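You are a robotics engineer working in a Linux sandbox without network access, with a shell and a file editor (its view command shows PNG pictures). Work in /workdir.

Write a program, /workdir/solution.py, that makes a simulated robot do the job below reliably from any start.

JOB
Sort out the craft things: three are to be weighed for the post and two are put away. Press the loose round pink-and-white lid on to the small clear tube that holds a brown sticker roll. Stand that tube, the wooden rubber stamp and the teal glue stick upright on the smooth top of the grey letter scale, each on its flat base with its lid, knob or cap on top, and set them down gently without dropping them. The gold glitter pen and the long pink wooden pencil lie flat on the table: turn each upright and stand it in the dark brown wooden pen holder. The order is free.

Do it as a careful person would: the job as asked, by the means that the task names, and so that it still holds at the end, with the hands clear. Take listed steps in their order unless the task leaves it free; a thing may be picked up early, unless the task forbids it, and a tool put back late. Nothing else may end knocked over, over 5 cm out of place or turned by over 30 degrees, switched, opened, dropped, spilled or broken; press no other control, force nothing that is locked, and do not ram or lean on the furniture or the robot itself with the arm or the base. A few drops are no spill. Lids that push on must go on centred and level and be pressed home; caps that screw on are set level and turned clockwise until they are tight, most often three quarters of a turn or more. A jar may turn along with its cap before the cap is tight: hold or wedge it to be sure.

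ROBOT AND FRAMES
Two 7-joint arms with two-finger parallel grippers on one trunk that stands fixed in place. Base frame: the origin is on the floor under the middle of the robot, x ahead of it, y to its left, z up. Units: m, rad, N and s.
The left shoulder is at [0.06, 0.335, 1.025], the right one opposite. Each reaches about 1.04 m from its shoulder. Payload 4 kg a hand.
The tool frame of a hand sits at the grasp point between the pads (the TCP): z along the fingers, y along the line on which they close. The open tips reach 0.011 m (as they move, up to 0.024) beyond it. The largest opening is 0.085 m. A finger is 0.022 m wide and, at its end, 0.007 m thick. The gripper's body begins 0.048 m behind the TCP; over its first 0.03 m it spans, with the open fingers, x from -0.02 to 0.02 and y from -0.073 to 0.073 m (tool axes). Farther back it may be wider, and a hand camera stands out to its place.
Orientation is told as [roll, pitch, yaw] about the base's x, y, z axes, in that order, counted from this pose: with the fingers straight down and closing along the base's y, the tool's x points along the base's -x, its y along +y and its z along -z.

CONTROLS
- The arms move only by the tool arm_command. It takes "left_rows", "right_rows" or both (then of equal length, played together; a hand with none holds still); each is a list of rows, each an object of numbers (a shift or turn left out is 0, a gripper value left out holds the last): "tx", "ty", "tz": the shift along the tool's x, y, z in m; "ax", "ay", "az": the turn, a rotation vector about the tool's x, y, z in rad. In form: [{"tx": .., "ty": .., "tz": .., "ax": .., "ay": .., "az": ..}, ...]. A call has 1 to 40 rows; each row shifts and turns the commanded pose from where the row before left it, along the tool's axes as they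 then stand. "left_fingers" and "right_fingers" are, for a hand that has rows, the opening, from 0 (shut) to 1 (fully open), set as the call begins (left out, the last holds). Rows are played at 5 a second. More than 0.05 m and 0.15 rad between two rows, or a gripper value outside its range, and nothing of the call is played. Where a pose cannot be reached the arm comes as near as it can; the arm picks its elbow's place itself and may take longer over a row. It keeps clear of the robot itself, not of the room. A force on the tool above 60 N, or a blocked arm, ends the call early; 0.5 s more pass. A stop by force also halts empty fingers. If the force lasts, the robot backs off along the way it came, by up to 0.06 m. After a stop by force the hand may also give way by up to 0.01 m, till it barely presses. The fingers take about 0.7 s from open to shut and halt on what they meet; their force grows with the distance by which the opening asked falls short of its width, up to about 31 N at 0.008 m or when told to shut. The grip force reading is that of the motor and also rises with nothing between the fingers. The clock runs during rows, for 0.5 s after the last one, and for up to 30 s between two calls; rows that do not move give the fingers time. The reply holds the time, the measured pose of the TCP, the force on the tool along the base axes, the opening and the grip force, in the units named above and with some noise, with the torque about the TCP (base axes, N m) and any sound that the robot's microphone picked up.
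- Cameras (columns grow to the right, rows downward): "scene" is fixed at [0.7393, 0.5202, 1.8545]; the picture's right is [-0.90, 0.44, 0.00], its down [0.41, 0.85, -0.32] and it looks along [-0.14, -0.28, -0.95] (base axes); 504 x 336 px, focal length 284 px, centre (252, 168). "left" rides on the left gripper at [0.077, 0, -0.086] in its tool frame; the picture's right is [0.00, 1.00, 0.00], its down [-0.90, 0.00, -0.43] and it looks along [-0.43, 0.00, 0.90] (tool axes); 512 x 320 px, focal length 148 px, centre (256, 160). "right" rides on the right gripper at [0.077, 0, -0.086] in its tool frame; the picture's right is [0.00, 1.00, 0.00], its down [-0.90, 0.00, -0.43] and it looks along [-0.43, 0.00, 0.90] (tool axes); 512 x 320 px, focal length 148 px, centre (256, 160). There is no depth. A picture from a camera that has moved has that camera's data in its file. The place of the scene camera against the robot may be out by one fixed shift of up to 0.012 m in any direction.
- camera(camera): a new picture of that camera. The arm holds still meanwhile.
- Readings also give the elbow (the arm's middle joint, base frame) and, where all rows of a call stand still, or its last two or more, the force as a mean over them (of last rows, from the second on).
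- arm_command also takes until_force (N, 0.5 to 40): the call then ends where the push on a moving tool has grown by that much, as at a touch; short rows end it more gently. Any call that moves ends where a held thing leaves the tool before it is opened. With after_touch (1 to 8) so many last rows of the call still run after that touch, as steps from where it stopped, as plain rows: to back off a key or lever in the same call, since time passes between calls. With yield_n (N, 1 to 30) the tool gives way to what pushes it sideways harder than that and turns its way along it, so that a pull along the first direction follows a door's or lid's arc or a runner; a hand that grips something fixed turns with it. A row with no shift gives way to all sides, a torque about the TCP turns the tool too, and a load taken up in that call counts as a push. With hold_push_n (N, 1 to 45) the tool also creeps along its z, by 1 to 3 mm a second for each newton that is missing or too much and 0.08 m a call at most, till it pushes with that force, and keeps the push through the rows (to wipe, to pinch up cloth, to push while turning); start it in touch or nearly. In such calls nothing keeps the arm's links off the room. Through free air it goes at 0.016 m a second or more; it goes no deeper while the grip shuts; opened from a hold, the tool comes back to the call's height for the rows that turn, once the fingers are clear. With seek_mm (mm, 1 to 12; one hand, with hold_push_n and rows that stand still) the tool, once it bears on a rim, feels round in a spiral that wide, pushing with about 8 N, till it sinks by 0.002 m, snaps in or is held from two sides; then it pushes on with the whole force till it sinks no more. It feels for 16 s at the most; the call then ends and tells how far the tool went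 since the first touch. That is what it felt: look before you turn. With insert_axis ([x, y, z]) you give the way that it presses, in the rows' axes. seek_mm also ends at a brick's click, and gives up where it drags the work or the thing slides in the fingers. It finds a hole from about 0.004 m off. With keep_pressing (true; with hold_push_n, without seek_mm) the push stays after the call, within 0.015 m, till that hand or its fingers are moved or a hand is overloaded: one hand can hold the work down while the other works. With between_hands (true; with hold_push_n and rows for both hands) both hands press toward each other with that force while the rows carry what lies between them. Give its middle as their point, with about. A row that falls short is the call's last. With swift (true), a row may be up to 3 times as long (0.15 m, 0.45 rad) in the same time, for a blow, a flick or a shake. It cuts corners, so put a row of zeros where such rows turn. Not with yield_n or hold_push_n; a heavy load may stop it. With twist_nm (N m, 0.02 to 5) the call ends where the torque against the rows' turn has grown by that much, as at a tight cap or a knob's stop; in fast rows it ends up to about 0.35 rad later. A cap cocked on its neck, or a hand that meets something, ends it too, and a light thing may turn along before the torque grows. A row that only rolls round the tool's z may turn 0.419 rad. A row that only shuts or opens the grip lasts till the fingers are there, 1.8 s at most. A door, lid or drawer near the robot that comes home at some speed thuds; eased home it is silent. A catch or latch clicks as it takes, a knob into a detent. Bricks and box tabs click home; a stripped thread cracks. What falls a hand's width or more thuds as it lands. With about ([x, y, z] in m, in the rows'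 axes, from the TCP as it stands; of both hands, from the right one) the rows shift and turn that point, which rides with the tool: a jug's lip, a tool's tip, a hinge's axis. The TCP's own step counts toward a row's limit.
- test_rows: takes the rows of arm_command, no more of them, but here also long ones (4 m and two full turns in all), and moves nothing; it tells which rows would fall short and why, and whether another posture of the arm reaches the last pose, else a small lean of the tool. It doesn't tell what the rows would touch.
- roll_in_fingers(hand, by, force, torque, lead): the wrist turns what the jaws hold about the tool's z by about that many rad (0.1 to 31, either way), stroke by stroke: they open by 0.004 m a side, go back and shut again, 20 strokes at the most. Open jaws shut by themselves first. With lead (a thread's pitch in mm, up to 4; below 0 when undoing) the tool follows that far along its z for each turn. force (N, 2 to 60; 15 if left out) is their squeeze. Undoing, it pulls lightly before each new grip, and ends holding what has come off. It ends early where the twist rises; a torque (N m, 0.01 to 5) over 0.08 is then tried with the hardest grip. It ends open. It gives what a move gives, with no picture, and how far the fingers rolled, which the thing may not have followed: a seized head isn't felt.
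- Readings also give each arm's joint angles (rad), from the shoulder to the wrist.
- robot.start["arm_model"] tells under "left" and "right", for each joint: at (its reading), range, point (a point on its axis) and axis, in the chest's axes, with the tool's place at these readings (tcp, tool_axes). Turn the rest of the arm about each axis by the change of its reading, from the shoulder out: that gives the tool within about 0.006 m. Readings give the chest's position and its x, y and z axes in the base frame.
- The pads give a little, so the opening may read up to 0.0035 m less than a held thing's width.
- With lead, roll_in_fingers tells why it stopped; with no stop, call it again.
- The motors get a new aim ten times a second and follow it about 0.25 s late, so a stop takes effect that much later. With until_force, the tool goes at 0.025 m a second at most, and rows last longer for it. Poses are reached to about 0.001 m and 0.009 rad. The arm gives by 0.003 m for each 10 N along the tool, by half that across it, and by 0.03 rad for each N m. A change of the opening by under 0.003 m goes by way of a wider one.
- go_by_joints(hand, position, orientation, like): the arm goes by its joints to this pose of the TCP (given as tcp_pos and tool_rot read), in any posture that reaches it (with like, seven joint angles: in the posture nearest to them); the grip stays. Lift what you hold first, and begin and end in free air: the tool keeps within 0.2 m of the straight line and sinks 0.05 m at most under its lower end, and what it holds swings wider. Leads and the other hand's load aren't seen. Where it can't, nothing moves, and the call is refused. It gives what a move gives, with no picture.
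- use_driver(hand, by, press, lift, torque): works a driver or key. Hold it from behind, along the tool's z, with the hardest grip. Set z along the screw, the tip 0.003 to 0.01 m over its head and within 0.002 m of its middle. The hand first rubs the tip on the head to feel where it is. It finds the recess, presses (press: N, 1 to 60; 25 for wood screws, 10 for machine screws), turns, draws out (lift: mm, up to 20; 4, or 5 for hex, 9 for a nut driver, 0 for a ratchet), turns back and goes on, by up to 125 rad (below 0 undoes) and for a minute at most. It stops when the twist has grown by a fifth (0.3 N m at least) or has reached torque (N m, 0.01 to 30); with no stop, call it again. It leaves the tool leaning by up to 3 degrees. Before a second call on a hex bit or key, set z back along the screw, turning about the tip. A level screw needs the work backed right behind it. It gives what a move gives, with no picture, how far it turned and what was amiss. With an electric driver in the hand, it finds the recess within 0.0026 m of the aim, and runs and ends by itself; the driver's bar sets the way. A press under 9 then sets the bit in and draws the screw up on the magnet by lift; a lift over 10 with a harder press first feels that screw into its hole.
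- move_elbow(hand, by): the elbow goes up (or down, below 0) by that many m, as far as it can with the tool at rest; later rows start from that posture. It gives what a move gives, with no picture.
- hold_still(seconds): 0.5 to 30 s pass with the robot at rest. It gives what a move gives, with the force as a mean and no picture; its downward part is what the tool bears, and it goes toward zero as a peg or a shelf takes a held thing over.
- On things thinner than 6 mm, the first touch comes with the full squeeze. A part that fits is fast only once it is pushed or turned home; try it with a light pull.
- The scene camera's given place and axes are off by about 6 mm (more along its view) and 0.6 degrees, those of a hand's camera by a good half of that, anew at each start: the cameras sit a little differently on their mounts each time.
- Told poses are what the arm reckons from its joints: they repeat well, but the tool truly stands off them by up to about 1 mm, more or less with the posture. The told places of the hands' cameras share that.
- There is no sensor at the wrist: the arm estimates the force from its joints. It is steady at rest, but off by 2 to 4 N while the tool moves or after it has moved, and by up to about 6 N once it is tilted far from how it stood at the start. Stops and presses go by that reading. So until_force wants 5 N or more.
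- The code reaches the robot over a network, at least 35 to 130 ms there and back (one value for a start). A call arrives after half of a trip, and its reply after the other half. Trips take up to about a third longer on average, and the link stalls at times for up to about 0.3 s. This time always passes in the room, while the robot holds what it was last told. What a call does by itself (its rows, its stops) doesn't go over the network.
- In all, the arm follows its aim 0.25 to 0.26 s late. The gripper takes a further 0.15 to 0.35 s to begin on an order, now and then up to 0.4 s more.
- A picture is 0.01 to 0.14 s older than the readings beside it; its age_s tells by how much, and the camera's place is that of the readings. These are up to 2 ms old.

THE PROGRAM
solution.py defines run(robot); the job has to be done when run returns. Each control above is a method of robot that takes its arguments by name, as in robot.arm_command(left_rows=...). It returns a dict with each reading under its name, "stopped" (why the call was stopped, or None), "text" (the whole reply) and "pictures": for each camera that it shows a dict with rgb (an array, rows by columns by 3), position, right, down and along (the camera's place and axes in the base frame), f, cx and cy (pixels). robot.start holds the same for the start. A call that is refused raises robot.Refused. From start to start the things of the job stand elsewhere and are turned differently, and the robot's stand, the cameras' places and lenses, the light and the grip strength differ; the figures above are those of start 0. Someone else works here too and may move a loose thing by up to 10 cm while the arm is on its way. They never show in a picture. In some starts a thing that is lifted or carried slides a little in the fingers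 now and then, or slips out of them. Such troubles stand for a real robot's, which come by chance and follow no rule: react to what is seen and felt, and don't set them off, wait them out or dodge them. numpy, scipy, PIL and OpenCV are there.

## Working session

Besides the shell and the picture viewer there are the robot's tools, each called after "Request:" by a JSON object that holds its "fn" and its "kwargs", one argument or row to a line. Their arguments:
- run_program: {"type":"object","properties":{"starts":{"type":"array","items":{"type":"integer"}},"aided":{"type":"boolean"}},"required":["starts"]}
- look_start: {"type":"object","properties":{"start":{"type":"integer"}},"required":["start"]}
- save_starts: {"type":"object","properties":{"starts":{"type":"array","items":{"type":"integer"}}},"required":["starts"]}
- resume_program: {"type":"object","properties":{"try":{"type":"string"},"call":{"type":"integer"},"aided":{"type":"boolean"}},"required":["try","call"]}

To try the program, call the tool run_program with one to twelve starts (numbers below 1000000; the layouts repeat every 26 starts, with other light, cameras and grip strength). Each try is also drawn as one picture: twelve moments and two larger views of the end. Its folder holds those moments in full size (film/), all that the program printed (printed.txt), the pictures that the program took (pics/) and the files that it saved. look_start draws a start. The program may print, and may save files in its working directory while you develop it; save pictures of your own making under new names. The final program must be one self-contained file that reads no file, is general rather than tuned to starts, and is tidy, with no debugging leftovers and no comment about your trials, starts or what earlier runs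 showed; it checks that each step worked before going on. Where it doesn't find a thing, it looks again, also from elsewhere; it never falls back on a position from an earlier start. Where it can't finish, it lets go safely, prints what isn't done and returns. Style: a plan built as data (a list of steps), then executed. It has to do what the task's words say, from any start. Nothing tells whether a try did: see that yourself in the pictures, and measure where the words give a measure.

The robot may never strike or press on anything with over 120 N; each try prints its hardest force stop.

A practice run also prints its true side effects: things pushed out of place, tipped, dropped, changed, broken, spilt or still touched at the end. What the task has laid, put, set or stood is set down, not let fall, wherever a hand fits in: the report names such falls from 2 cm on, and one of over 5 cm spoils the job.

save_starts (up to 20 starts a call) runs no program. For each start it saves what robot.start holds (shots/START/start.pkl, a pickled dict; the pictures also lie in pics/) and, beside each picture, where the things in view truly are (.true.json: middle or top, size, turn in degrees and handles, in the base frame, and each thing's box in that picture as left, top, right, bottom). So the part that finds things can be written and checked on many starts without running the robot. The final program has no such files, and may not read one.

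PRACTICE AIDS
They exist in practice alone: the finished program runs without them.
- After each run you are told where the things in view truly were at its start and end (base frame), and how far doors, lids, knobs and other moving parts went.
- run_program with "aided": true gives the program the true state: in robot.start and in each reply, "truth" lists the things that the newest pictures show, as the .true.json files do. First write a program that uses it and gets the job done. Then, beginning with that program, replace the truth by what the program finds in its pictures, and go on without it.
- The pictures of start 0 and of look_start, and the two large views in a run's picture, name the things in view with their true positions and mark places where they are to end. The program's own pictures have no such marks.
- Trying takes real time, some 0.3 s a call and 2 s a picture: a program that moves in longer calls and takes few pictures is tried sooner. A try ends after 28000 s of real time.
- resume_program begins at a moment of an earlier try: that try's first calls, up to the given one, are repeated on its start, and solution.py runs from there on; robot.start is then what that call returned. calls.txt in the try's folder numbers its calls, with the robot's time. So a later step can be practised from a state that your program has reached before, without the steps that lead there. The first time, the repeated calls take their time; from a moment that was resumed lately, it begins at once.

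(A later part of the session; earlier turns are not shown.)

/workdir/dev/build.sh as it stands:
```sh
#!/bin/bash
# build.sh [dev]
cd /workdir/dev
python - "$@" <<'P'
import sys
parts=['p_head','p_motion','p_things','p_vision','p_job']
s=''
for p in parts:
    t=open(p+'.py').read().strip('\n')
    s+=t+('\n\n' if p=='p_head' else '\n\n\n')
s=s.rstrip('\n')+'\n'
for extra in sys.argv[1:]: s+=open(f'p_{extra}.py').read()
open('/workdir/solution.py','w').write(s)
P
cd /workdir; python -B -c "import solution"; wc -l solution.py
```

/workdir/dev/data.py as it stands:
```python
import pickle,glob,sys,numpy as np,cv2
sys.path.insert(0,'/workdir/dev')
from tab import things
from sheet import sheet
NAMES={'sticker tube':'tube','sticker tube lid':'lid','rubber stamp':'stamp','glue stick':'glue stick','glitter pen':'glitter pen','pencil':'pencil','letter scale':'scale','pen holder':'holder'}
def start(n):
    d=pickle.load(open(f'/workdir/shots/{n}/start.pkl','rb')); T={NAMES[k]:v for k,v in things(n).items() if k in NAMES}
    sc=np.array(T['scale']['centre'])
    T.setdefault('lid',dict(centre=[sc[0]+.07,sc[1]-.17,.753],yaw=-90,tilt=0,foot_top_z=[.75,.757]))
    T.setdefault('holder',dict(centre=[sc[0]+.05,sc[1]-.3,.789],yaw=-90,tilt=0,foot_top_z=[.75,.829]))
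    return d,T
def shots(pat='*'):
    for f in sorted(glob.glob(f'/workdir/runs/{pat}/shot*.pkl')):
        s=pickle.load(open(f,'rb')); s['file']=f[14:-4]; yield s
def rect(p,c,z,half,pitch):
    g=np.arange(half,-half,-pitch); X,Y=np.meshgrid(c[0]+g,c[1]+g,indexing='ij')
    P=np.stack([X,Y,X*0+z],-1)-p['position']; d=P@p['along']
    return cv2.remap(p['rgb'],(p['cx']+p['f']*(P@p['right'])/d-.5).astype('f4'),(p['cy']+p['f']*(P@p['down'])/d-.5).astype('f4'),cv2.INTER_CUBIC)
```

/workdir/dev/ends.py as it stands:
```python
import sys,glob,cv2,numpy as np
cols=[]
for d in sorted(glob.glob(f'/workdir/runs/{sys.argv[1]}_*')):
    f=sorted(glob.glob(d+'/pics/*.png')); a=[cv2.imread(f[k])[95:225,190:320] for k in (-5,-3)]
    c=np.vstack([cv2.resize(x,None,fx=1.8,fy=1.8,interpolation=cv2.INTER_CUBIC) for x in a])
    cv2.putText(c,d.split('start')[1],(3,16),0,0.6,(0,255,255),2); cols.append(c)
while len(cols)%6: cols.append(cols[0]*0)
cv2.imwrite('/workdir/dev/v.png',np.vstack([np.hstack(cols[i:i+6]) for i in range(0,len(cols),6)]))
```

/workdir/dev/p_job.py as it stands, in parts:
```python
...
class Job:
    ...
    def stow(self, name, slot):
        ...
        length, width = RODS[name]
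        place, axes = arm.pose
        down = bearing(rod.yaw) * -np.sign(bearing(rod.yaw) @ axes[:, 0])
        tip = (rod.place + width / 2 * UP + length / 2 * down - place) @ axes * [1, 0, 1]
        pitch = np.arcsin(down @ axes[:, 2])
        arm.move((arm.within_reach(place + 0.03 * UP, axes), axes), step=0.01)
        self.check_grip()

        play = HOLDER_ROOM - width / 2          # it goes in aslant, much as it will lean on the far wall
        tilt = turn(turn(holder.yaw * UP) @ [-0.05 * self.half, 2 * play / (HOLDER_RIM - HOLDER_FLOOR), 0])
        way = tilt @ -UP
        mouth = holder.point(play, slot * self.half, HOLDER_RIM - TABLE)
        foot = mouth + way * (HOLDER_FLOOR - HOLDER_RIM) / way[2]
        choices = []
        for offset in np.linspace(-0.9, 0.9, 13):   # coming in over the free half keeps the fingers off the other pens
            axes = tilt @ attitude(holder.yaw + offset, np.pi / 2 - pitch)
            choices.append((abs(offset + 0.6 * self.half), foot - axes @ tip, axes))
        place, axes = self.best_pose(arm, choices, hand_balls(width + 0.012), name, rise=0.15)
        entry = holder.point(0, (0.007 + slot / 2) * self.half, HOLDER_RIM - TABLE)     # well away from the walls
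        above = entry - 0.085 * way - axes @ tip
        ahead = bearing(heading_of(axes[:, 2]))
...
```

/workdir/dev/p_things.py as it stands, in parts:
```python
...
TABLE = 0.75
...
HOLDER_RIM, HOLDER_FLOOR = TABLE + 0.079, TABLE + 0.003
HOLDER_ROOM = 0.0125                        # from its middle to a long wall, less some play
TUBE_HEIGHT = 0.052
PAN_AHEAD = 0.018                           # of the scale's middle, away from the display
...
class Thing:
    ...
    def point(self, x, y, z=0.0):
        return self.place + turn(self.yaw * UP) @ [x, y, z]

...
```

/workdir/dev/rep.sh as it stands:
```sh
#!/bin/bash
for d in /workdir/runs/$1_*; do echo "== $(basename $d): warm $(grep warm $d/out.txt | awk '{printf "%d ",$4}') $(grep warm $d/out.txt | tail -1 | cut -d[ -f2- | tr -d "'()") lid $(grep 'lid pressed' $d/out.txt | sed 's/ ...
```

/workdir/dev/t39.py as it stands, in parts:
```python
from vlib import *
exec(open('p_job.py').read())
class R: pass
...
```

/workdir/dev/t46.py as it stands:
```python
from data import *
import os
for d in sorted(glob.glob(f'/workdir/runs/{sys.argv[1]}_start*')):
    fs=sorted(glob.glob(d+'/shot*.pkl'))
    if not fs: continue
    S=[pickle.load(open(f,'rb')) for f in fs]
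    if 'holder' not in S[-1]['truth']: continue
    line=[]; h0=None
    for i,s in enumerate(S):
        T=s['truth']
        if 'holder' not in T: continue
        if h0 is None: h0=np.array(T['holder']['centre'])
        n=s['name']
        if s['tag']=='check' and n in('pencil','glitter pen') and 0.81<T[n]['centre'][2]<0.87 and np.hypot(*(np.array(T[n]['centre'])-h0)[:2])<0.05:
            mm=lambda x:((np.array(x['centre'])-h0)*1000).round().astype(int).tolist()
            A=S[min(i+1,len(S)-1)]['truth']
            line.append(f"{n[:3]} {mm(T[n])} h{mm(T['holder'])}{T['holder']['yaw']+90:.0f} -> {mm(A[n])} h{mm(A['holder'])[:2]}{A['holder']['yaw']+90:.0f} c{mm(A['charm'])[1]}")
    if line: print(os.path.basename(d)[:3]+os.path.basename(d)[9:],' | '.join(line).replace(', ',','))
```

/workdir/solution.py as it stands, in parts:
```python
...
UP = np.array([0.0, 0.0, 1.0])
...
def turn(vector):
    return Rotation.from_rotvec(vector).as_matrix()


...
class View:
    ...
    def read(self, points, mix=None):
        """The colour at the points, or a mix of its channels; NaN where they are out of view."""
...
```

```bash
cd /workdir; dev/build.sh; dev/rep.sh 042 60 | grep -v -E "unseen|SLID .* gap 0.0 " | cut -c1-160; cd dev; python t46.py 042
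```

```text
1051 solution.py
== 042_start62: warm 0 1 1 487 479 480 892 954 933  gli, [8, 30, 31], 88, -151.0, pen, [17, 17, 58], 90, 14.0, cha, [8, -9, 39], 74, -158.0] lid  [ 1.  1. 29.] 
 103.9 #20 DROP AT 2
 108.5 #21 DROPPED lid 0.0 ([0.75, -0.171, 0.753], 0)
press the lid on to the tube: the lid slipped out of the fingers
 155.4 #34 DROPPED closed tube 0.0 ([0.653, -0.173, 0.776], 0)
stand the tube on the scale: the closed tube slipped out of the fingers
 200.9 #48 DROPPED glitter pen 0.0 ([0.602, -0.293, 0.756], 0)
stand the glitter pen in the holder: the glitter pen slipped out of the fingers
 277.2 #59 MOVED pencil [0.72, 0.479, 0.754] [0.751, 0.54, 0.753] 30 ('pick<stow', 'pencil')
stand the pencil in the holder: the pencil is no longer under the hand
 316.0 #67 SLID pencil check gap 0.0076 [-73.2  -2.4  21.1] [0.773, -0.279, 1.002] tilt 89
 373.3 #75 DROPPED stamp 0.0 ([0.727, 0.02, 0.807], 0)
stand the stamp on the scale: the stamp slipped out of the fingers
 406.1 #82 DROPPED glue stick 0.0 ([0.782, 0.284, 0.798], 0)
stand the glue stick on the scale: the glue stick slipped out of the fingers
== 042_start66: warm 2 2 454 435 458 476 869 887 863  gli, [8, 30, 32], 88, -152.0, pen, [18, 18, 58], 75, -167.0, cha, [8, -9, 39], 74, -158.0] lid  [ 1.  0. 3
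  12.2 #1 sketch ['lid']
 127.8 #30 DROP AT 1
 132.4 #31 DROPPED lid 0.0 ([0.749, -0.117, 0.753], 0)
press the lid on to the tube: the lid slipped out of the fingers
 191.7 #45 DROPPED closed tube 0.0 ([0.696, 0.007, 0.794], 0)
stand the tube on the scale: the closed tube slipped out of the fingers
 276.2 #60 DROPPED pencil 0.0 ([0.576, 0.456, 0.753], 30)
stand the pencil in the holder: the pencil slipped out of the fingers
 295.8 #63 MOVED pencil [0.576, 0.456, 0.753] [0.63, 0.461, 0.753] 30 ('pick<stow', 'pencil')
stand the pencil in the holder: the pencil is no longer under the hand
 304.4 #64 MOVED pencil [0.63, 0.461, 0.753] [0.666, 0.464, 0.753] 30 ('locate<stow', 'holder')
 390.7 #78 DROPPED stamp 0.0 ([0.785, 0.378, 0.789], 0)
stand the stamp on the scale: the stamp slipped out of the fingers
 455.6 #93 DROPPED glue stick 0.0 ([0.66, 0.08, 0.816], 0)
stand the glue stick on the scale: the glue stick slipped out of the fingers
04262 gli [4,25,33] h[0,0,0]0 -> [8,30,31] h[0,0]0 c-9 | pen [14,14,59] h[0,0,0]0 -> [17,17,58] h[0,0]0 c-9
04266 gli [8,27,37] h[0,0,0]0 -> [8,30,32] h[0,0]0 c-9 | pen [16,18,64] h[0,0,0]0 -> [18,18,58] h[0,0]0 c-9
```

```bash
cd /workdir; dev/build.sh; awk 'length>120{print FILENAME": "FNR}' solution.py; python - <<'P'
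import ast,re,collections
s=open('/workdir/solution.py').read()
t=ast.parse(s)
names=set()
for n in ast.walk(t):
    if isinstance(n,(ast.FunctionDef,ast.ClassDef)): names.add(n.name)
    elif isinstance(n,ast.Name) and isinstance(n.ctx,ast.Store): names.add(n.id)
    elif isinstance(n,ast.alias): names.add((n.asname or n.name).split('.')[0])
    elif isinstance(n,ast.Attribute) and isinstance(n.ctx,ast.Store): names.add(n.attr)
words=collections.Counter(re.findall(r'[A-Za-z_]\w*',s))
print('used once:',[n for n in names if words[n]<2])
P
grep -n -i -E "truth|open\(|pickle|start [0-9]|debug|todo|DEV " solution.py; cp solution.py dev/solution_v043.py; ls runs | tail -3
```

```text
1051 solution.py
used once: []
041_start66
042_start62
042_start66
```

Request:
{"fn": "run_program", "kwargs": {
  "starts": [72,73,74,75,76,77,78,79,80,81,82,83]
}}

```text
start 72: the program ran to its end; ended at 342 s after 171 calls; force stops 0; side effects: none; picture: runs/043_start72/film.png
truly, at the start (base frame, m): sticker tube middle [0.65, -0.07, 0.776], turned -90.0 degrees; rubber stamp middle [0.595, 0.354, 0.789], turned -108.0 degrees; letter scale pan top [0.698, 0.1, 0.768], turned -90.0 degrees; glue stick middle [0.547, 0.238, 0.798], turned -32.0 degrees; glitter pen middle [0.702, -0.325, 0.756], turned 114.0 degrees; pen holder top [0.73, -0.2, 0.753], turned -90.0 degrees; pencil middle [0.707, 0.52, 0.754], turned 94.0 degrees; book charm pen middle [0.738, -0.21, 0.828], turned -160.0 degrees; gel pen middle [0.74, -0.233, 0.824], turned 170.0 degrees; sticker roll middle [0.65, -0.07, 0.776], turned -90.0 degrees; pen holder middle [0.73, -0.2, 0.789], turned -90.0 degrees; letter scale tare button middle [0.594, 0.045, 0.769], slid to -0.0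 (shut 0.0, open 0.002); sticker tube lid middle [0.75, -0.07, 0.753], turned -90.0 degrees; letter scale middle [0.68, 0.1, 0.759], turned -90.0 degrees; bear sticky note pack middle [0.876, -0.18, 0.752], turned -90.0 degrees
truly, at the end (base frame, m): sticker tube middle [0.698, 0.056, 0.794], turned -83.0 degrees; rubber stamp middle [0.727, 0.122, 0.807], turned -127.0 degrees; letter scale pan top [0.698, 0.1, 0.768], turned -90.0 degrees; glue stick middle [0.661, 0.129, 0.816], turned -39.0 degrees; glitter pen middle [0.738, -0.17, 0.821], turned -156.0 degrees; pen holder top [0.73, -0.2, 0.753], turned -90.0 degrees; pencil middle [0.748, -0.182, 0.846], turned 13.0 degrees
truly, parts that move: letter scale tare button slides from 0 (shut) to 2 (open) mm: -0 at the start, -0 to -0 on the way, -0 at the end; stapler arm turns from 0 (shut) to 9 (open) degrees: -0 at the start, -0 to -0 on the way, -0 at the end; pen button slides from 0 (shut) to 4 (open) mm: -0 at the start, -0 to -0 on the way, -0 at the end
The job is done.

start 73: the program ran to its end; ended at 342 s after 164 calls; force stops 0; side effects: none; picture: runs/043_start73/film.png
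truly, at the start (base frame, m): sticker tube middle [0.6, -0.12, 0.776], turned -90.0 degrees; rubber stamp middle [0.742, 0.405, 0.789], turned 78.0 degrees; letter scale pan top [0.648, 0.05, 0.768], turned -90.0 degrees; glue stick middle [0.629, 0.341, 0.798], turned 43.0 degrees; glitter pen middle [0.48, -0.439, 0.756], turned -90.0 degrees; pen holder top [0.68, -0.25, 0.753], turned -90.0 degrees; pencil middle [0.723, 0.552, 0.754], turned -134.0 degrees; sticker roll middle [0.6, -0.12, 0.776], turned -90.0 degrees; book charm pen middle [0.688, -0.26, 0.828], turned -160.0 degrees; gel pen middle [0.69, -0.283, 0.824], turned 170.0 degrees; letter scale tare button middle [0.544, -0.005, 0.769], slid to -0.0 (shut 0.0, open 0.002); pen holder middle [0.68, -0.25, 0.789], turned -90.0 degrees; sticker tube lid middle [0.7, -0.12, 0.753], turned -90.0 degrees; letter scale middle [0.63, 0.05, 0.759], turned -90.0 degrees; wrapped craft mat middle [0.831, -0.139, 0.751], turned -91.0 degrees; bear sticky note pack middle [0.826, -0.23, 0.752], turned -90.0 degrees
truly, at the end (base frame, m): sticker tube middle [0.648, 0.007, 0.794], turned -82.0 degrees; rubber stamp middle [0.676, 0.072, 0.807], turned 50.0 degrees; letter scale pan top [0.648, 0.05, 0.768], turned -90.0 degrees; glue stick middle [0.61, 0.08, 0.816], turned 18.0 degrees; glitter pen middle [0.688, -0.221, 0.821], turned -164.0 degrees; pen holder top [0.68, -0.25, 0.753], turned -90.0 degrees; pencil middle [0.698, -0.234, 0.846], turned 10.0 degrees; gel pen middle [0.69, -0.283, 0.824], turned 170.0 degrees
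truly, parts that move: letter scale tare button slides from 0 (shut) to 2 (open) mm: -0 at the start, -0 to -0 on the way, -0 at the end; pen button slides from 0 (shut) to 4 (open) mm: -0 at the start, -0 to -0 on the way, -0 at the end; stapler arm turns from 0 (shut) to 9 (open) degrees: -0 at the start, -0 to -0 on the way, -0 at the end
The job is done.

start 74: the program ran to its end; ended at 326 s after 162 calls; force stops 0; side effects: none; picture: runs/043_start74/film.png
truly, at the start (base frame, m): sticker tube middle [0.65, -0.12, 0.776], turned -90.0 degrees; rubber stamp middle [0.729, 0.237, 0.789], turned -72.0 degrees; letter scale pan top [0.698, 0.05, 0.768], turned -90.0 degrees; glue stick middle [0.774, 0.316, 0.798], turned -142.0 degrees; glitter pen middle [0.728, -0.449, 0.756], turned 144.0 degrees; pen holder top [0.73, -0.25, 0.753], turned -90.0 degrees; pencil middle [0.609, 0.337, 0.754], turned 33.0 degrees; book charm pen middle [0.738, -0.259, 0.828], turned -160.0 degrees; sticker roll middle [0.65, -0.12, 0.776], turned -90.0 degrees; gel pen middle [0.74, -0.283, 0.824], turned 170.0 degrees; pen holder middle [0.73, -0.25, 0.789], turned -90.0 degrees; letter scale tare button middle [0.594, -0.005, 0.769], slid to -0.0 (shut 0.0, open 0.002); sticker tube lid middle [0.75, -0.12, 0.753], turned -90.0 degrees; letter scale middle [0.68, 0.05, 0.759], turned -90.0 degrees
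truly, at the end (base frame, m): sticker tube middle [0.698, 0.007, 0.794], turned -82.0 degrees; rubber stamp middle [0.726, 0.075, 0.807], turned -86.0 degrees; letter scale pan top [0.698, 0.05, 0.768], turned -90.0 degrees; glue stick middle [0.662, 0.079, 0.816], turned -163.0 degrees; glitter pen middle [0.738, -0.219, 0.821], turned -160.0 degrees; pen holder top [0.73, -0.25, 0.753], turned -90.0 degrees; pencil middle [0.748, -0.233, 0.846], turned 10.0 degrees
truly, parts that move: letter scale tare button slides from 0 (shut) to 2 (open) mm: -0 at the start, -0 to -0 on the way, -0 at the end; pen button slides from 0 (shut) to 4 (open) mm: -0 at the start, -0 to -0 on the way, -0 at the end
The job is done.

start 75: the program ran to its end; ended at 353 s after 170 calls; force stops 0; side effects: none; picture: runs/043_start75/film.png
truly, at the start (base frame, m): sticker tube middle [0.7, -0.12, 0.776], turned -90.0 degrees; rubber stamp middle [0.796, 0.433, 0.789], turned -40.0 degrees; letter scale pan top [0.748, 0.05, 0.768], turned -90.0 degrees; glue stick middle [0.6, 0.435, 0.798], turned -19.0 degrees; glitter pen middle [0.636, -0.388, 0.756], turned 88.0 degrees; pen holder top [0.78, -0.25, 0.753], turned -90.0 degrees; pencil middle [0.755, 0.325, 0.754], turned 22.0 degrees; sticker roll middle [0.7, -0.12, 0.776], turned -90.0 degrees; book charm pen middle [0.788, -0.26, 0.828], turned -160.0 degrees; gel pen middle [0.79, -0.283, 0.824], turned 170.0 degrees; letter scale tare button middle [0.644, -0.005, 0.769], slid to -0.0 (shut 0.0, open 0.002); pen holder middle [0.78, -0.25, 0.789], turned -90.0 degrees; letter scale middle [0.73, 0.05, 0.759], turned -90.0 degrees; sticker tube lid middle [0.8, -0.12, 0.753], turned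 -90.0 degrees
truly, at the end (base frame, m): sticker tube middle [0.748, 0.007, 0.794], turned -83.0 degrees; rubber stamp middle [0.776, 0.072, 0.807], turned -67.0 degrees; letter scale pan top [0.748, 0.05, 0.768], turned -90.0 degrees; glue stick middle [0.71, 0.08, 0.816], turned -50.0 degrees; glitter pen middle [0.788, -0.22, 0.821], turned -159.0 degrees; pen holder top [0.78, -0.25, 0.753], turned -90.0 degrees; pencil middle [0.798, -0.234, 0.847], turned -167.0 degrees
truly, parts that move: letter scale tare button slides from 0 (shut) to 2 (open) mm: -0 at the start, -0 to -0 on the way, -0 at the end; pen button slides from 0 (shut) to 4 (open) mm: -0 at the start, -0 to -0 on the way, -0 at the end; stapler arm turns from 0 (shut) to 9 (open) degrees: -0 at the start, -0 to -0 on the way, -0 at the end
The job is done.

start 76: the program ran to its end; ended at 342 s after 167 calls; force stops 0; side effects: none; picture: runs/043_start76/film.png
truly, at the start (base frame, m): sticker tube middle [0.65, -0.12, 0.776], turned -90.0 degrees; rubber stamp middle [0.58, 0.356, 0.789], turned -167.0 degrees; letter scale pan top [0.698, 0.05, 0.768], turned -90.0 degrees; glue stick middle [0.733, 0.346, 0.798], turned 66.0 degrees; glitter pen middle [0.63, -0.325, 0.756], turned -171.0 degrees; pen holder top [0.73, -0.25, 0.753], turned -90.0 degrees; pencil middle [0.766, 0.487, 0.754], turned 40.0 degrees; sticker roll middle [0.65, -0.12, 0.776], turned -90.0 degrees; book charm pen middle [0.738, -0.26, 0.828], turned -160.0 degrees; gel pen middle [0.74, -0.283, 0.824], turned 170.0 degrees; pen holder middle [0.73, -0.25, 0.789], turned -90.0 degrees; letter scale tare button middle [0.594, -0.005, 0.769], slid to -0.0 (shut 0.0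, open 0.002); sticker tube lid middle [0.75, -0.12, 0.753], turned -90.0 degrees; letter scale middle [0.68, 0.05, 0.759], turned -90.0 degrees; bear sticky note pack middle [0.876, -0.23, 0.752], turned -90.0 degrees; wrapped craft mat middle [0.881, -0.139, 0.751], turned -91.0 degrees
truly, at the end (base frame, m): sticker tube middle [0.699, 0.01, 0.794], turned -82.0 degrees; rubber stamp middle [0.726, 0.073, 0.807], turned 170.0 degrees; letter scale pan top [0.698, 0.05, 0.768], turned -90.0 degrees; glue stick middle [0.661, 0.08, 0.816], turned 42.0 degrees; glitter pen middle [0.738, -0.222, 0.821], turned -165.0 degrees; pen holder top [0.73, -0.25, 0.753], turned -90.0 degrees; pencil middle [0.747, -0.234, 0.847], turned -167.0 degrees
truly, parts that move: letter scale tare button slides from 0 (shut) to 2 (open) mm: -0 at the start, -0 to -0 on the way, -0 at the end; stapler arm turns from 0 (shut) to 9 (open) degrees: -0 at the start, -0 to -0 on the way, -0 at the end; print key slides from 0 (shut) to 2 (open) mm: -0 at the start, -0 to -0 on the way, -0 at the end; pen button slides from 0 (shut) to 4 (open) mm: -0 at the start, -0 to -0 on the way, -0 at the end
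The job is done.

start 77: the program ran to its end; ended at 350 s after 167 calls; force stops 0; side effects: none; picture: runs/043_start77/film.png
truly, at the start (base frame, m): sticker tube middle [0.6, -0.17, 0.776], turned -90.0 degrees; rubber stamp middle [0.513, 0.303, 0.789], turned 135.0 degrees; letter scale pan top [0.648, 0.0, 0.768], turned -90.0 degrees; glue stick middle [0.712, 0.359, 0.798], turned -3.0 degrees; glitter pen middle [0.549, -0.51, 0.756], turned -49.0 degrees; pen holder top [0.68, -0.3, 0.753], turned -90.0 degrees; pencil middle [0.592, 0.447, 0.754], turned -87.0 degrees; sticker roll middle [0.6, -0.17, 0.776], turned -90.0 degrees; letter scale middle [0.63, 0.0, 0.759], turned -90.0 degrees; book charm pen middle [0.688, -0.31, 0.828], turned -160.0 degrees; letter scale tare button middle [0.544, -0.055, 0.769], slid to -0.0 (shut 0.0, open 0.002); gel pen middle [0.69, -0.333, 0.824], turned 170.0 degrees; pen holder middle [0.68, -0.3, 0.789], turned -90.0 degrees; sticker tube lid middle [0.7, -0.17, 0.753], turned -90.0 degrees; bird bookmark middle [0.852, -0.016, 0.765], turned -90.0 degrees; wrapped craft mat middle [0.831, -0.189, 0.751], turned -91.0 degrees
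truly, at the end (base frame, m): sticker tube middle [0.648, -0.04, 0.794], turned -81.0 degrees; rubber stamp middle [0.674, 0.022, 0.807], turned 112.0 degrees; letter scale pan top [0.648, 0.0, 0.768], turned -90.0 degrees; glue stick middle [0.608, 0.03, 0.816], turned -34.0 degrees; glitter pen middle [0.688, -0.27, 0.821], turned -156.0 degrees; pen holder top [0.68, -0.3, 0.753], turned -90.0 degrees; pencil middle [0.698, -0.284, 0.846], turned -168.0 degrees; gel pen middle [0.69, -0.333, 0.824], turned 170.0 degrees; book charm pen middle [0.688, -0.309, 0.828], turned -159.0 degrees
truly, parts that move: letter scale tare button slides from 0 (shut) to 2 (open) mm: -0 at the start, -0 to -0 on the way, -0 at the end; stapler arm turns from 0 (shut) to 9 (open) degrees: -0 at the start, -0 to -0 on the way, -0 at the end; pen button slides from 0 (shut) to 4 (open) mm: -0 at the start, -0 to -0 on the way, -0 at the end
The job is done.

start 78: the program ran to its end; ended at 343 s after 169 calls; force stops 0; side effects: none; picture: runs/043_start78/film.png
truly, at the start (base frame, m): sticker tube middle [0.65, -0.12, 0.776], turned -90.0 degrees; rubber stamp middle [0.581, 0.364, 0.789], turned -36.0 degrees; letter scale pan top [0.698, 0.05, 0.768], turned -90.0 degrees; glue stick middle [0.762, 0.319, 0.798], turned 81.0 degrees; glitter pen middle [0.598, -0.395, 0.756], turned -165.0 degrees; pen holder top [0.73, -0.25, 0.753], turned -90.0 degrees; pencil middle [0.73, 0.587, 0.754], turned -83.0 degrees; sticker roll middle [0.65, -0.12, 0.776], turned -90.0 degrees; book charm pen middle [0.738, -0.26, 0.828], turned -160.0 degrees; gel pen middle [0.74, -0.283, 0.824], turned 170.0 degrees; letter scale tare button middle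 [0.594, -0.005, 0.769], slid to -0.0 (shut 0.0, open 0.002); pen holder middle [0.73, -0.25, 0.789], turned -90.0 degrees; letter scale middle [0.68, 0.05, 0.759], turned -90.0 degrees; sticker tube lid middle [0.75, -0.12, 0.753], turned -90.0 degrees; bear sticky note pack middle [0.876, -0.23, 0.752], turned -90.0 degrees; wrapped craft mat middle [0.881, -0.139, 0.751], turned -91.0 degrees
truly, at the end (base frame, m): sticker tube middle [0.698, 0.007, 0.794], turned -82.0 degrees; rubber stamp middle [0.727, 0.075, 0.807], turned -60.0 degrees; letter scale pan top [0.698, 0.05, 0.768], turned -90.0 degrees; glue stick middle [0.659, 0.081, 0.816], turned 59.0 degrees; glitter pen middle [0.738, -0.22, 0.821], turned -160.0 degrees; pen holder top [0.73, -0.25, 0.753], turned -90.0 degrees; pencil middle [0.747, -0.234, 0.848], turned 12.0 degrees
truly, parts that move: letter scale tare button slides from 0 (shut) to 2 (open) mm: -0 at the start, -0 to -0 on the way, -0 at the end; stapler arm turns from 0 (shut) to 9 (open) degrees: -0 at the start, -0 to -0 on the way, -0 at the end; pen button slides from 0 (shut) to 4 (open) mm: -0 at the start, -0 to -0 on the way, -0 at the end
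The job is done.

start 79: the program ran to its end; ended at 347 s after 168 calls; force stops 0; side effects: none; picture: runs/043_start79/film.png
truly, at the start (base frame, m): sticker tube middle [0.7, -0.17, 0.776], turned -90.0 degrees; rubber stamp middle [0.676, 0.149, 0.789], turned -133.0 degrees; letter scale pan top [0.748, 0.0, 0.768], turned -90.0 degrees; glue stick middle [0.772, 0.278, 0.798], turned 64.0 degrees; glitter pen middle [0.756, -0.464, 0.756], turned -134.0 degrees; pen holder top [0.78, -0.3, 0.753], turned -90.0 degrees; pencil middle [0.581, 0.458, 0.754], turned -88.0 degrees; sticker roll middle [0.7, -0.17, 0.776], turned -90.0 degrees; letter scale tare button middle [0.644, -0.055, 0.769], slid to -0.0 (shut 0.0, open 0.002); book charm pen middle [0.788, -0.309, 0.828], turned -160.0 degrees; gel pen middle [0.79, -0.333, 0.824], turned 170.0 degrees; pen holder middle [0.78, -0.3, 0.789], turned -90.0 degrees; sticker tube lid middle [0.8, -0.17, 0.753], turned -90.0 degrees; letter scale middle [0.73, 0.0, 0.759], turned -90.0 degrees
truly, at the end (base frame, m): sticker tube middle [0.749, -0.042, 0.794], turned -81.0 degrees; rubber stamp middle [0.778, 0.019, 0.807], turned -140.0 degrees; letter scale pan top [0.748, 0.0, 0.768], turned -90.0 degrees; glue stick middle [0.711, 0.026, 0.816], turned 43.0 degrees; glitter pen middle [0.788, -0.272, 0.821], turned -163.0 degrees; pen holder top [0.78, -0.3, 0.753], turned -90.0 degrees; pencil middle [0.798, -0.287, 0.846], turned -169.0 degrees
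truly, parts that move: letter scale tare button slides from 0 (shut) to 2 (open) mm: -0 at the start, -0 to -0 on the way, -0 at the end; stapler arm turns from 0 (shut) to 9 (open) degrees: -0 at the start, -0 to -0 on the way, -0 at the end; pen button slides from 0 (shut) to 4 (open) mm: -0 at the start, -0 to -0 on the way, -0 at the end
The job is done.

start 80: the program ran to its end; ended at 432 s after 207 calls; force stops 0; side effects: none; picture: runs/043_start80/film.png
truly, at the start (base frame, m): sticker tube middle [0.65, -0.07, 0.776], turned -90.0 degrees; rubber stamp middle [0.785, 0.323, 0.789], turned 118.0 degrees; letter scale pan top [0.698, 0.1, 0.768], turned -90.0 degrees; glue stick middle [0.736, 0.428, 0.798], turned 82.0 degrees; glitter pen middle [0.602, -0.209, 0.756], turned -136.0 degrees; pen holder top [0.73, -0.2, 0.753], turned -90.0 degrees; pencil middle [0.629, 0.479, 0.754], turned -1.0 degrees; book charm pen middle [0.738, -0.209, 0.828], turned -160.0 degrees; sticker roll middle [0.65, -0.07, 0.776], turned -90.0 degrees; gel pen middle [0.74, -0.233, 0.824], turned 170.0 degrees; pen holder middle [0.73, -0.2, 0.789], turned -90.0 degrees; letter scale tare button middle [0.594, 0.045, 0.769], slid to -0.0 (shut 0.0, open 0.002); sticker tube lid middle [0.75, -0.07, 0.753], turned -90.0 degrees; letter scale middle [0.68, 0.1, 0.759], turned -90.0 degrees; bear sticky note pack middle [0.876, -0.18, 0.752], turned -90.0 degrees
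truly, at the end (base frame, m): sticker tube middle [0.7, 0.057, 0.794], turned -83.0 degrees; rubber stamp middle [0.727, 0.123, 0.807], turned 101.0 degrees; letter scale pan top [0.698, 0.1, 0.768], turned -90.0 degrees; glue stick middle [0.661, 0.128, 0.816], turned 55.0 degrees; glitter pen middle [0.738, -0.17, 0.821], turned -146.0 degrees; pen holder top [0.73, -0.2, 0.753], turned -90.0 degrees; pencil middle [0.748, -0.186, 0.846], turned -169.0 degrees
truly, parts that move: letter scale tare button slides from 0 (shut) to 2 (open) mm: -0 at the start, -0 to -0 on the way, -0 at the end; pen button slides from 0 (shut) to 4 (open) mm: -0 at the start, -0 to -0 on the way, -0 at the end; stapler arm turns from 0 (shut) to 9 (open) degrees: -0 at the start, -0 to -0 on the way, -0 at the end
calibrate the left camera: the left arm fell short (None)
The job is done.

start 81: the program ran to its end; ended at 352 s after 170 calls; force stops 0; side effects: none; picture: runs/043_start81/film.png
truly, at the start (base frame, m): sticker tube middle [0.6, -0.12, 0.776], turned -90.0 degrees; rubber stamp middle [0.715, 0.336, 0.789], turned -61.0 degrees; letter scale pan top [0.648, 0.05, 0.768], turned -90.0 degrees; glue stick middle [0.494, 0.29, 0.798], turned -28.0 degrees; glitter pen middle [0.49, -0.185, 0.756], turned 77.0 degrees; pen holder top [0.68, -0.25, 0.753], turned -90.0 degrees; pencil middle [0.558, 0.502, 0.754], turned -180.0 degrees; sticker roll middle [0.6, -0.12, 0.776], turned -90.0 degrees; book charm pen middle [0.688, -0.26, 0.828], turned -160.0 degrees; gel pen middle [0.69, -0.283, 0.824], turned 170.0 degrees; pen holder middle [0.68, -0.25, 0.789], turned -90.0 degrees; letter scale tare button middle [0.544, -0.005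, 0.769], slid to -0.0 (shut 0.0, open 0.002); sticker tube lid middle [0.7, -0.12, 0.753], turned -90.0 degrees; letter scale middle [0.63, 0.05, 0.759], turned -90.0 degrees; bear sticky note pack middle [0.826, -0.23, 0.752], turned -90.0 degrees; wrapped craft mat middle [0.831, -0.139, 0.751], turned -91.0 degrees
truly, at the end (base frame, m): sticker tube middle [0.647, 0.008, 0.794], turned -81.0 degrees; rubber stamp middle [0.678, 0.069, 0.807], turned -84.0 degrees; letter scale pan top [0.648, 0.05, 0.768], turned -90.0 degrees; glue stick middle [0.612, 0.079, 0.816], turned -47.0 degrees; glitter pen middle [0.688, -0.22, 0.821], turned -143.0 degrees; pen holder top [0.68, -0.25, 0.753], turned -90.0 degrees; pencil middle [0.698, -0.237, 0.846], turned -169.0 degrees; gel pen middle [0.69, -0.283, 0.824], turned 169.0 degrees
truly, parts that move: letter scale tare button slides from 0 (shut) to 2 (open) mm: -0 at the start, -0 to -0 on the way, -0 at the end; stapler arm turns from 0 (shut) to 9 (open) degrees: -0 at the start, -0 to -0 on the way, -0 at the end; pen button slides from 0 (shut) to 4 (open) mm: -0 at the start, -0 to -0 on the way, -0 at the end
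The job is done.

start 82: the program ran to its end; ended at 343 s after 171 calls; force stops 0; side effects: none; picture: runs/043_start82/film.png
truly, at the start (base frame, m): rubber stamp middle [0.732, 0.269, 0.789], turned -3.0 degrees; letter scale pan top [0.698, 0.0, 0.768], turned -90.0 degrees; glue stick middle [0.692, 0.213, 0.798], turned -28.0 degrees; glitter pen middle [0.663, -0.459, 0.756], turned -52.0 degrees; pen holder top [0.73, -0.3, 0.753], turned -90.0 degrees; pencil middle [0.771, 0.41, 0.754], turned 104.0 degrees; sticker roll middle [0.65, -0.17, 0.776], turned -90.0 degrees; book charm pen middle [0.738, -0.31, 0.828], turned -160.0 degrees; gel pen middle [0.74, -0.333, 0.824], turned 170.0 degrees; pen holder middle [0.73, -0.3, 0.789], turned -90.0 degrees; letter scale tare button middle [0.594, -0.055, 0.769], slid to -0.0 (shut 0.0, open 0.002); letter scale middle [0.68, 0.0, 0.759], turned -90.0 degrees; sticker tube lid middle [0.75, -0.17, 0.753], turned -90.0 degrees
truly, at the end (base frame, m): sticker tube middle [0.697, -0.041, 0.794], turned -81.0 degrees; rubber stamp middle [0.727, 0.022, 0.807], turned -56.0 degrees; letter scale pan top [0.698, 0.0, 0.768], turned -90.0 degrees; glue stick middle [0.66, 0.03, 0.816], turned -44.0 degrees; glitter pen middle [0.738, -0.273, 0.821], turned -167.0 degrees; pen holder top [0.73, -0.3, 0.753], turned -90.0 degrees; pencil middle [0.748, -0.285, 0.846], turned 10.0 degrees
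truly, parts that move: letter scale tare button slides from 0 (shut) to 2 (open) mm: -0 at the start, -0 to -0 on the way, -0 at the end; stapler arm turns from 0 (shut) to 9 (open) degrees: -0 at the start, -0 to -0 on the way, -0 at the end; pen button slides from 0 (shut) to 4 (open) mm: -0 at the start, -0 to -0 on the way, -0 at the end
The job is done.

start 83: the program ran to its end; ended at 326 s after 168 calls; force stops 0; side effects: none; picture: runs/043_start83/film.png
truly, at the start (base frame, m): sticker tube middle [0.6, -0.17, 0.776], turned -90.0 degrees; rubber stamp middle [0.525, 0.264, 0.789], turned 44.0 degrees; letter scale pan top [0.648, 0.0, 0.768], turned -90.0 degrees; glue stick middle [0.611, 0.232, 0.798], turned -67.0 degrees; glitter pen middle [0.521, -0.424, 0.756], turned -124.0 degrees; pen holder top [0.68, -0.3, 0.753], turned -90.0 degrees; pencil middle [0.623, 0.455, 0.754], turned 173.0 degrees; letter scale middle [0.63, 0.0, 0.759], turned -90.0 degrees; letter scale tare button middle [0.544, -0.055, 0.769], slid to -0.0 (shut 0.0, open 0.002); book charm pen middle [0.688, -0.31, 0.828], turned -160.0 degrees; gel pen middle [0.69, -0.333, 0.824], turned 170.0 degrees; sticker roll middle [0.6, -0.17, 0.776], turned -90.0 degrees; pen holder middle [0.68, -0.3, 0.789], turned -90.0 degrees; sticker tube lid middle [0.7, -0.17, 0.753], turned -90.0 degrees; bird bookmark middle [0.852, -0.016, 0.765], turned -90.0 degrees; zebra bookmark middle [0.833, -0.072, 0.765], turned -90.0 degrees
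truly, at the end (base frame, m): sticker tube middle [0.648, -0.041, 0.794], turned -80.0 degrees; rubber stamp middle [0.677, 0.021, 0.807], turned 25.0 degrees; letter scale pan top [0.648, 0.0, 0.768], turned -90.0 degrees; glue stick middle [0.61, 0.031, 0.816], turned -85.0 degrees; glitter pen middle [0.688, -0.27, 0.821], turned -158.0 degrees; pen holder top [0.68, -0.3, 0.753], turned -90.0 degrees; pencil middle [0.698, -0.284, 0.846], turned -170.0 degrees; gel pen middle [0.69, -0.333, 0.824], turned 170.0 degrees; book charm pen middle [0.688, -0.309, 0.828], turned -159.0 degrees
truly, parts that move: letter scale tare button slides from 0 (shut) to 2 (open) mm: -0 at the start, -0 to -0 on the way, -0 at the end; stapler arm turns from 0 (shut) to 9 (open) degrees: -0 at the start, -0 to -0 on the way, -0 at the end; pen button slides from 0 (shut) to 4 (open) mm: -0 at the start, -0 to -0 on the way, -0 at the end
The job is done.
```

```bash
cd /workdir; export OMP_NUM_THREADS=1 OPENBLAS_NUM_THREADS=1; cmp solution.py dev/solution_v043.py && echo "solution.py is the validated build"; python dev/ends.py 043; head -22 runs/043_start80/calls.txt | tr '\n' ';'
```

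```text
solution.py is the validated build
1 6.0 s arm_command;2 12.2 s arm_command;3 12.3 s camera;4 29.8 s arm_command;5 29.9 s camera;6 34.4 s arm_command;7 34.5 s camera;8 38.1 s arm_command;9 38.3 s camera;10 40.8 s arm_command;11 41.7 s arm_command;12 42.5 s arm_command;13 43.5 s arm_command;14 47.0 s arm_command;15 50.0 s move_elbow;16 60.1 s go_by_joints;17 63.6 s arm_command;18 63.8 s camera;19 68.2 s arm_command;20 68.3 s camera;21 71.9 s arm_command;22 72.0 s camera;
```

View /workdir/dev/v.png

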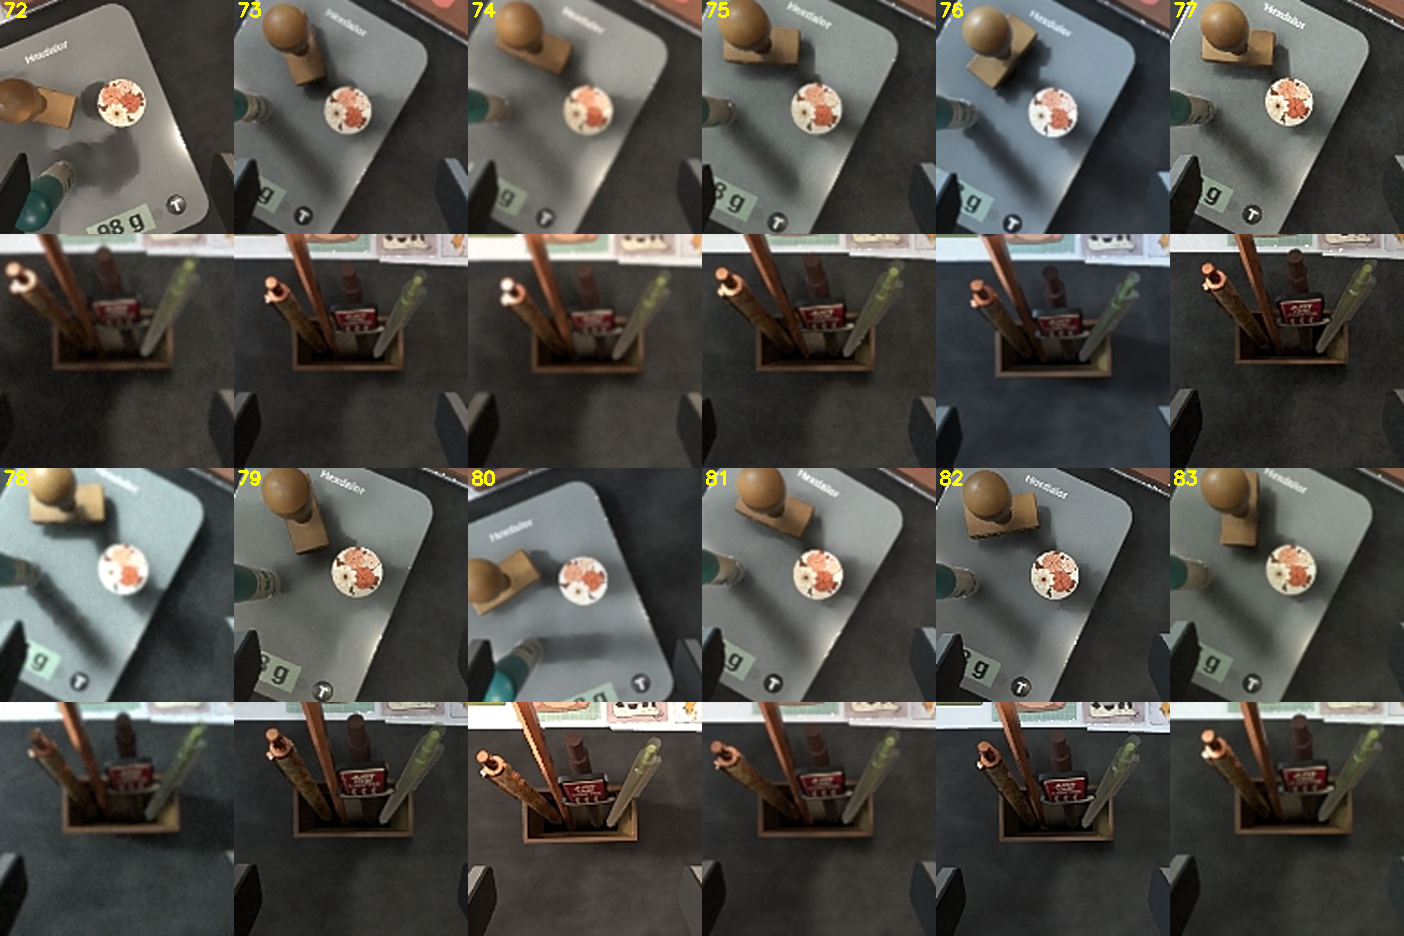

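```bash
cd /workdir/dev; cp p_job.py p_job.v6; cp p_things.py p_things.v6; python - <<'P'
s=open('p_things.py').read()
old='''HOLDER_ROOM = 0.0125                        # from its middle to a long wall, less some play
'''
new='''HOLDER_ROOM = 0.0125                        # from its middle to the far wall, less some play
FOOT_BACK = 0.01                            # a rod's foot goes this far toward the near wall, so as not to slide
'''
assert old in s; open('p_things.py','w').write(s.replace(old,new))
j=open('p_job.py').read()
old='''        play = HOLDER_ROOM - width / 2          # it goes in aslant, much as it will lean on the far wall
        tilt = turn(turn(holder.yaw * UP) @ [-0.05 * self.half, 2 * play / (HOLDER_RIM - HOLDER_FLOOR), 0])
        way = tilt @ -UP
        mouth = holder.point(play, slot * self.half, HOLDER_RIM - TABLE)
'''
new='''        slant = (FOOT_BACK + HOLDER_ROOM - width / 2) / (HOLDER_RIM - HOLDER_FLOOR)
        tilt = turn(turn(holder.yaw * UP) @ [-0.05 * self.half, slant, 0])      # much as it will lean on the far wall
        way = tilt @ -UP
        mouth = holder.point(HOLDER_ROOM - width / 2, slot * self.half, HOLDER_RIM - TABLE)
'''
assert old in j; open('p_job.py','w').write(j.replace(old,new))
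P
cd /workdir; dev/build.sh; awk 'length>120{print FILENAME": "FNR}' solution.py; diff solution.py dev/solution_v043.py; cp solution.py dev/solution_v044.py
```

```text
1052 solution.py
257,258c257
< HOLDER_ROOM = 0.0125                        # from its middle to the far wall, less some play
< FOOT_BACK = 0.01                            # a rod's foot goes this far toward the near wall, so as not to slide
---
> HOLDER_ROOM = 0.0125                        # from its middle to a long wall, less some play
903,904c902,903
<         slant = (FOOT_BACK + HOLDER_ROOM - width / 2) / (HOLDER_RIM - HOLDER_FLOOR)
<         tilt = turn(turn(holder.yaw * UP) @ [-0.05 * self.half, slant, 0])      # much as it will lean on the far wall
---
>         play = HOLDER_ROOM - width / 2          # it goes in aslant, much as it will lean on the far wall
>         tilt = turn(turn(holder.yaw * UP) @ [-0.05 * self.half, 2 * play / (HOLDER_RIM - HOLDER_FLOOR), 0])
906c905
<         mouth = holder.point(HOLDER_ROOM - width / 2, slot * self.half, HOLDER_RIM - TABLE)
---
>         mouth = holder.point(play, slot * self.half, HOLDER_RIM - TABLE)
```

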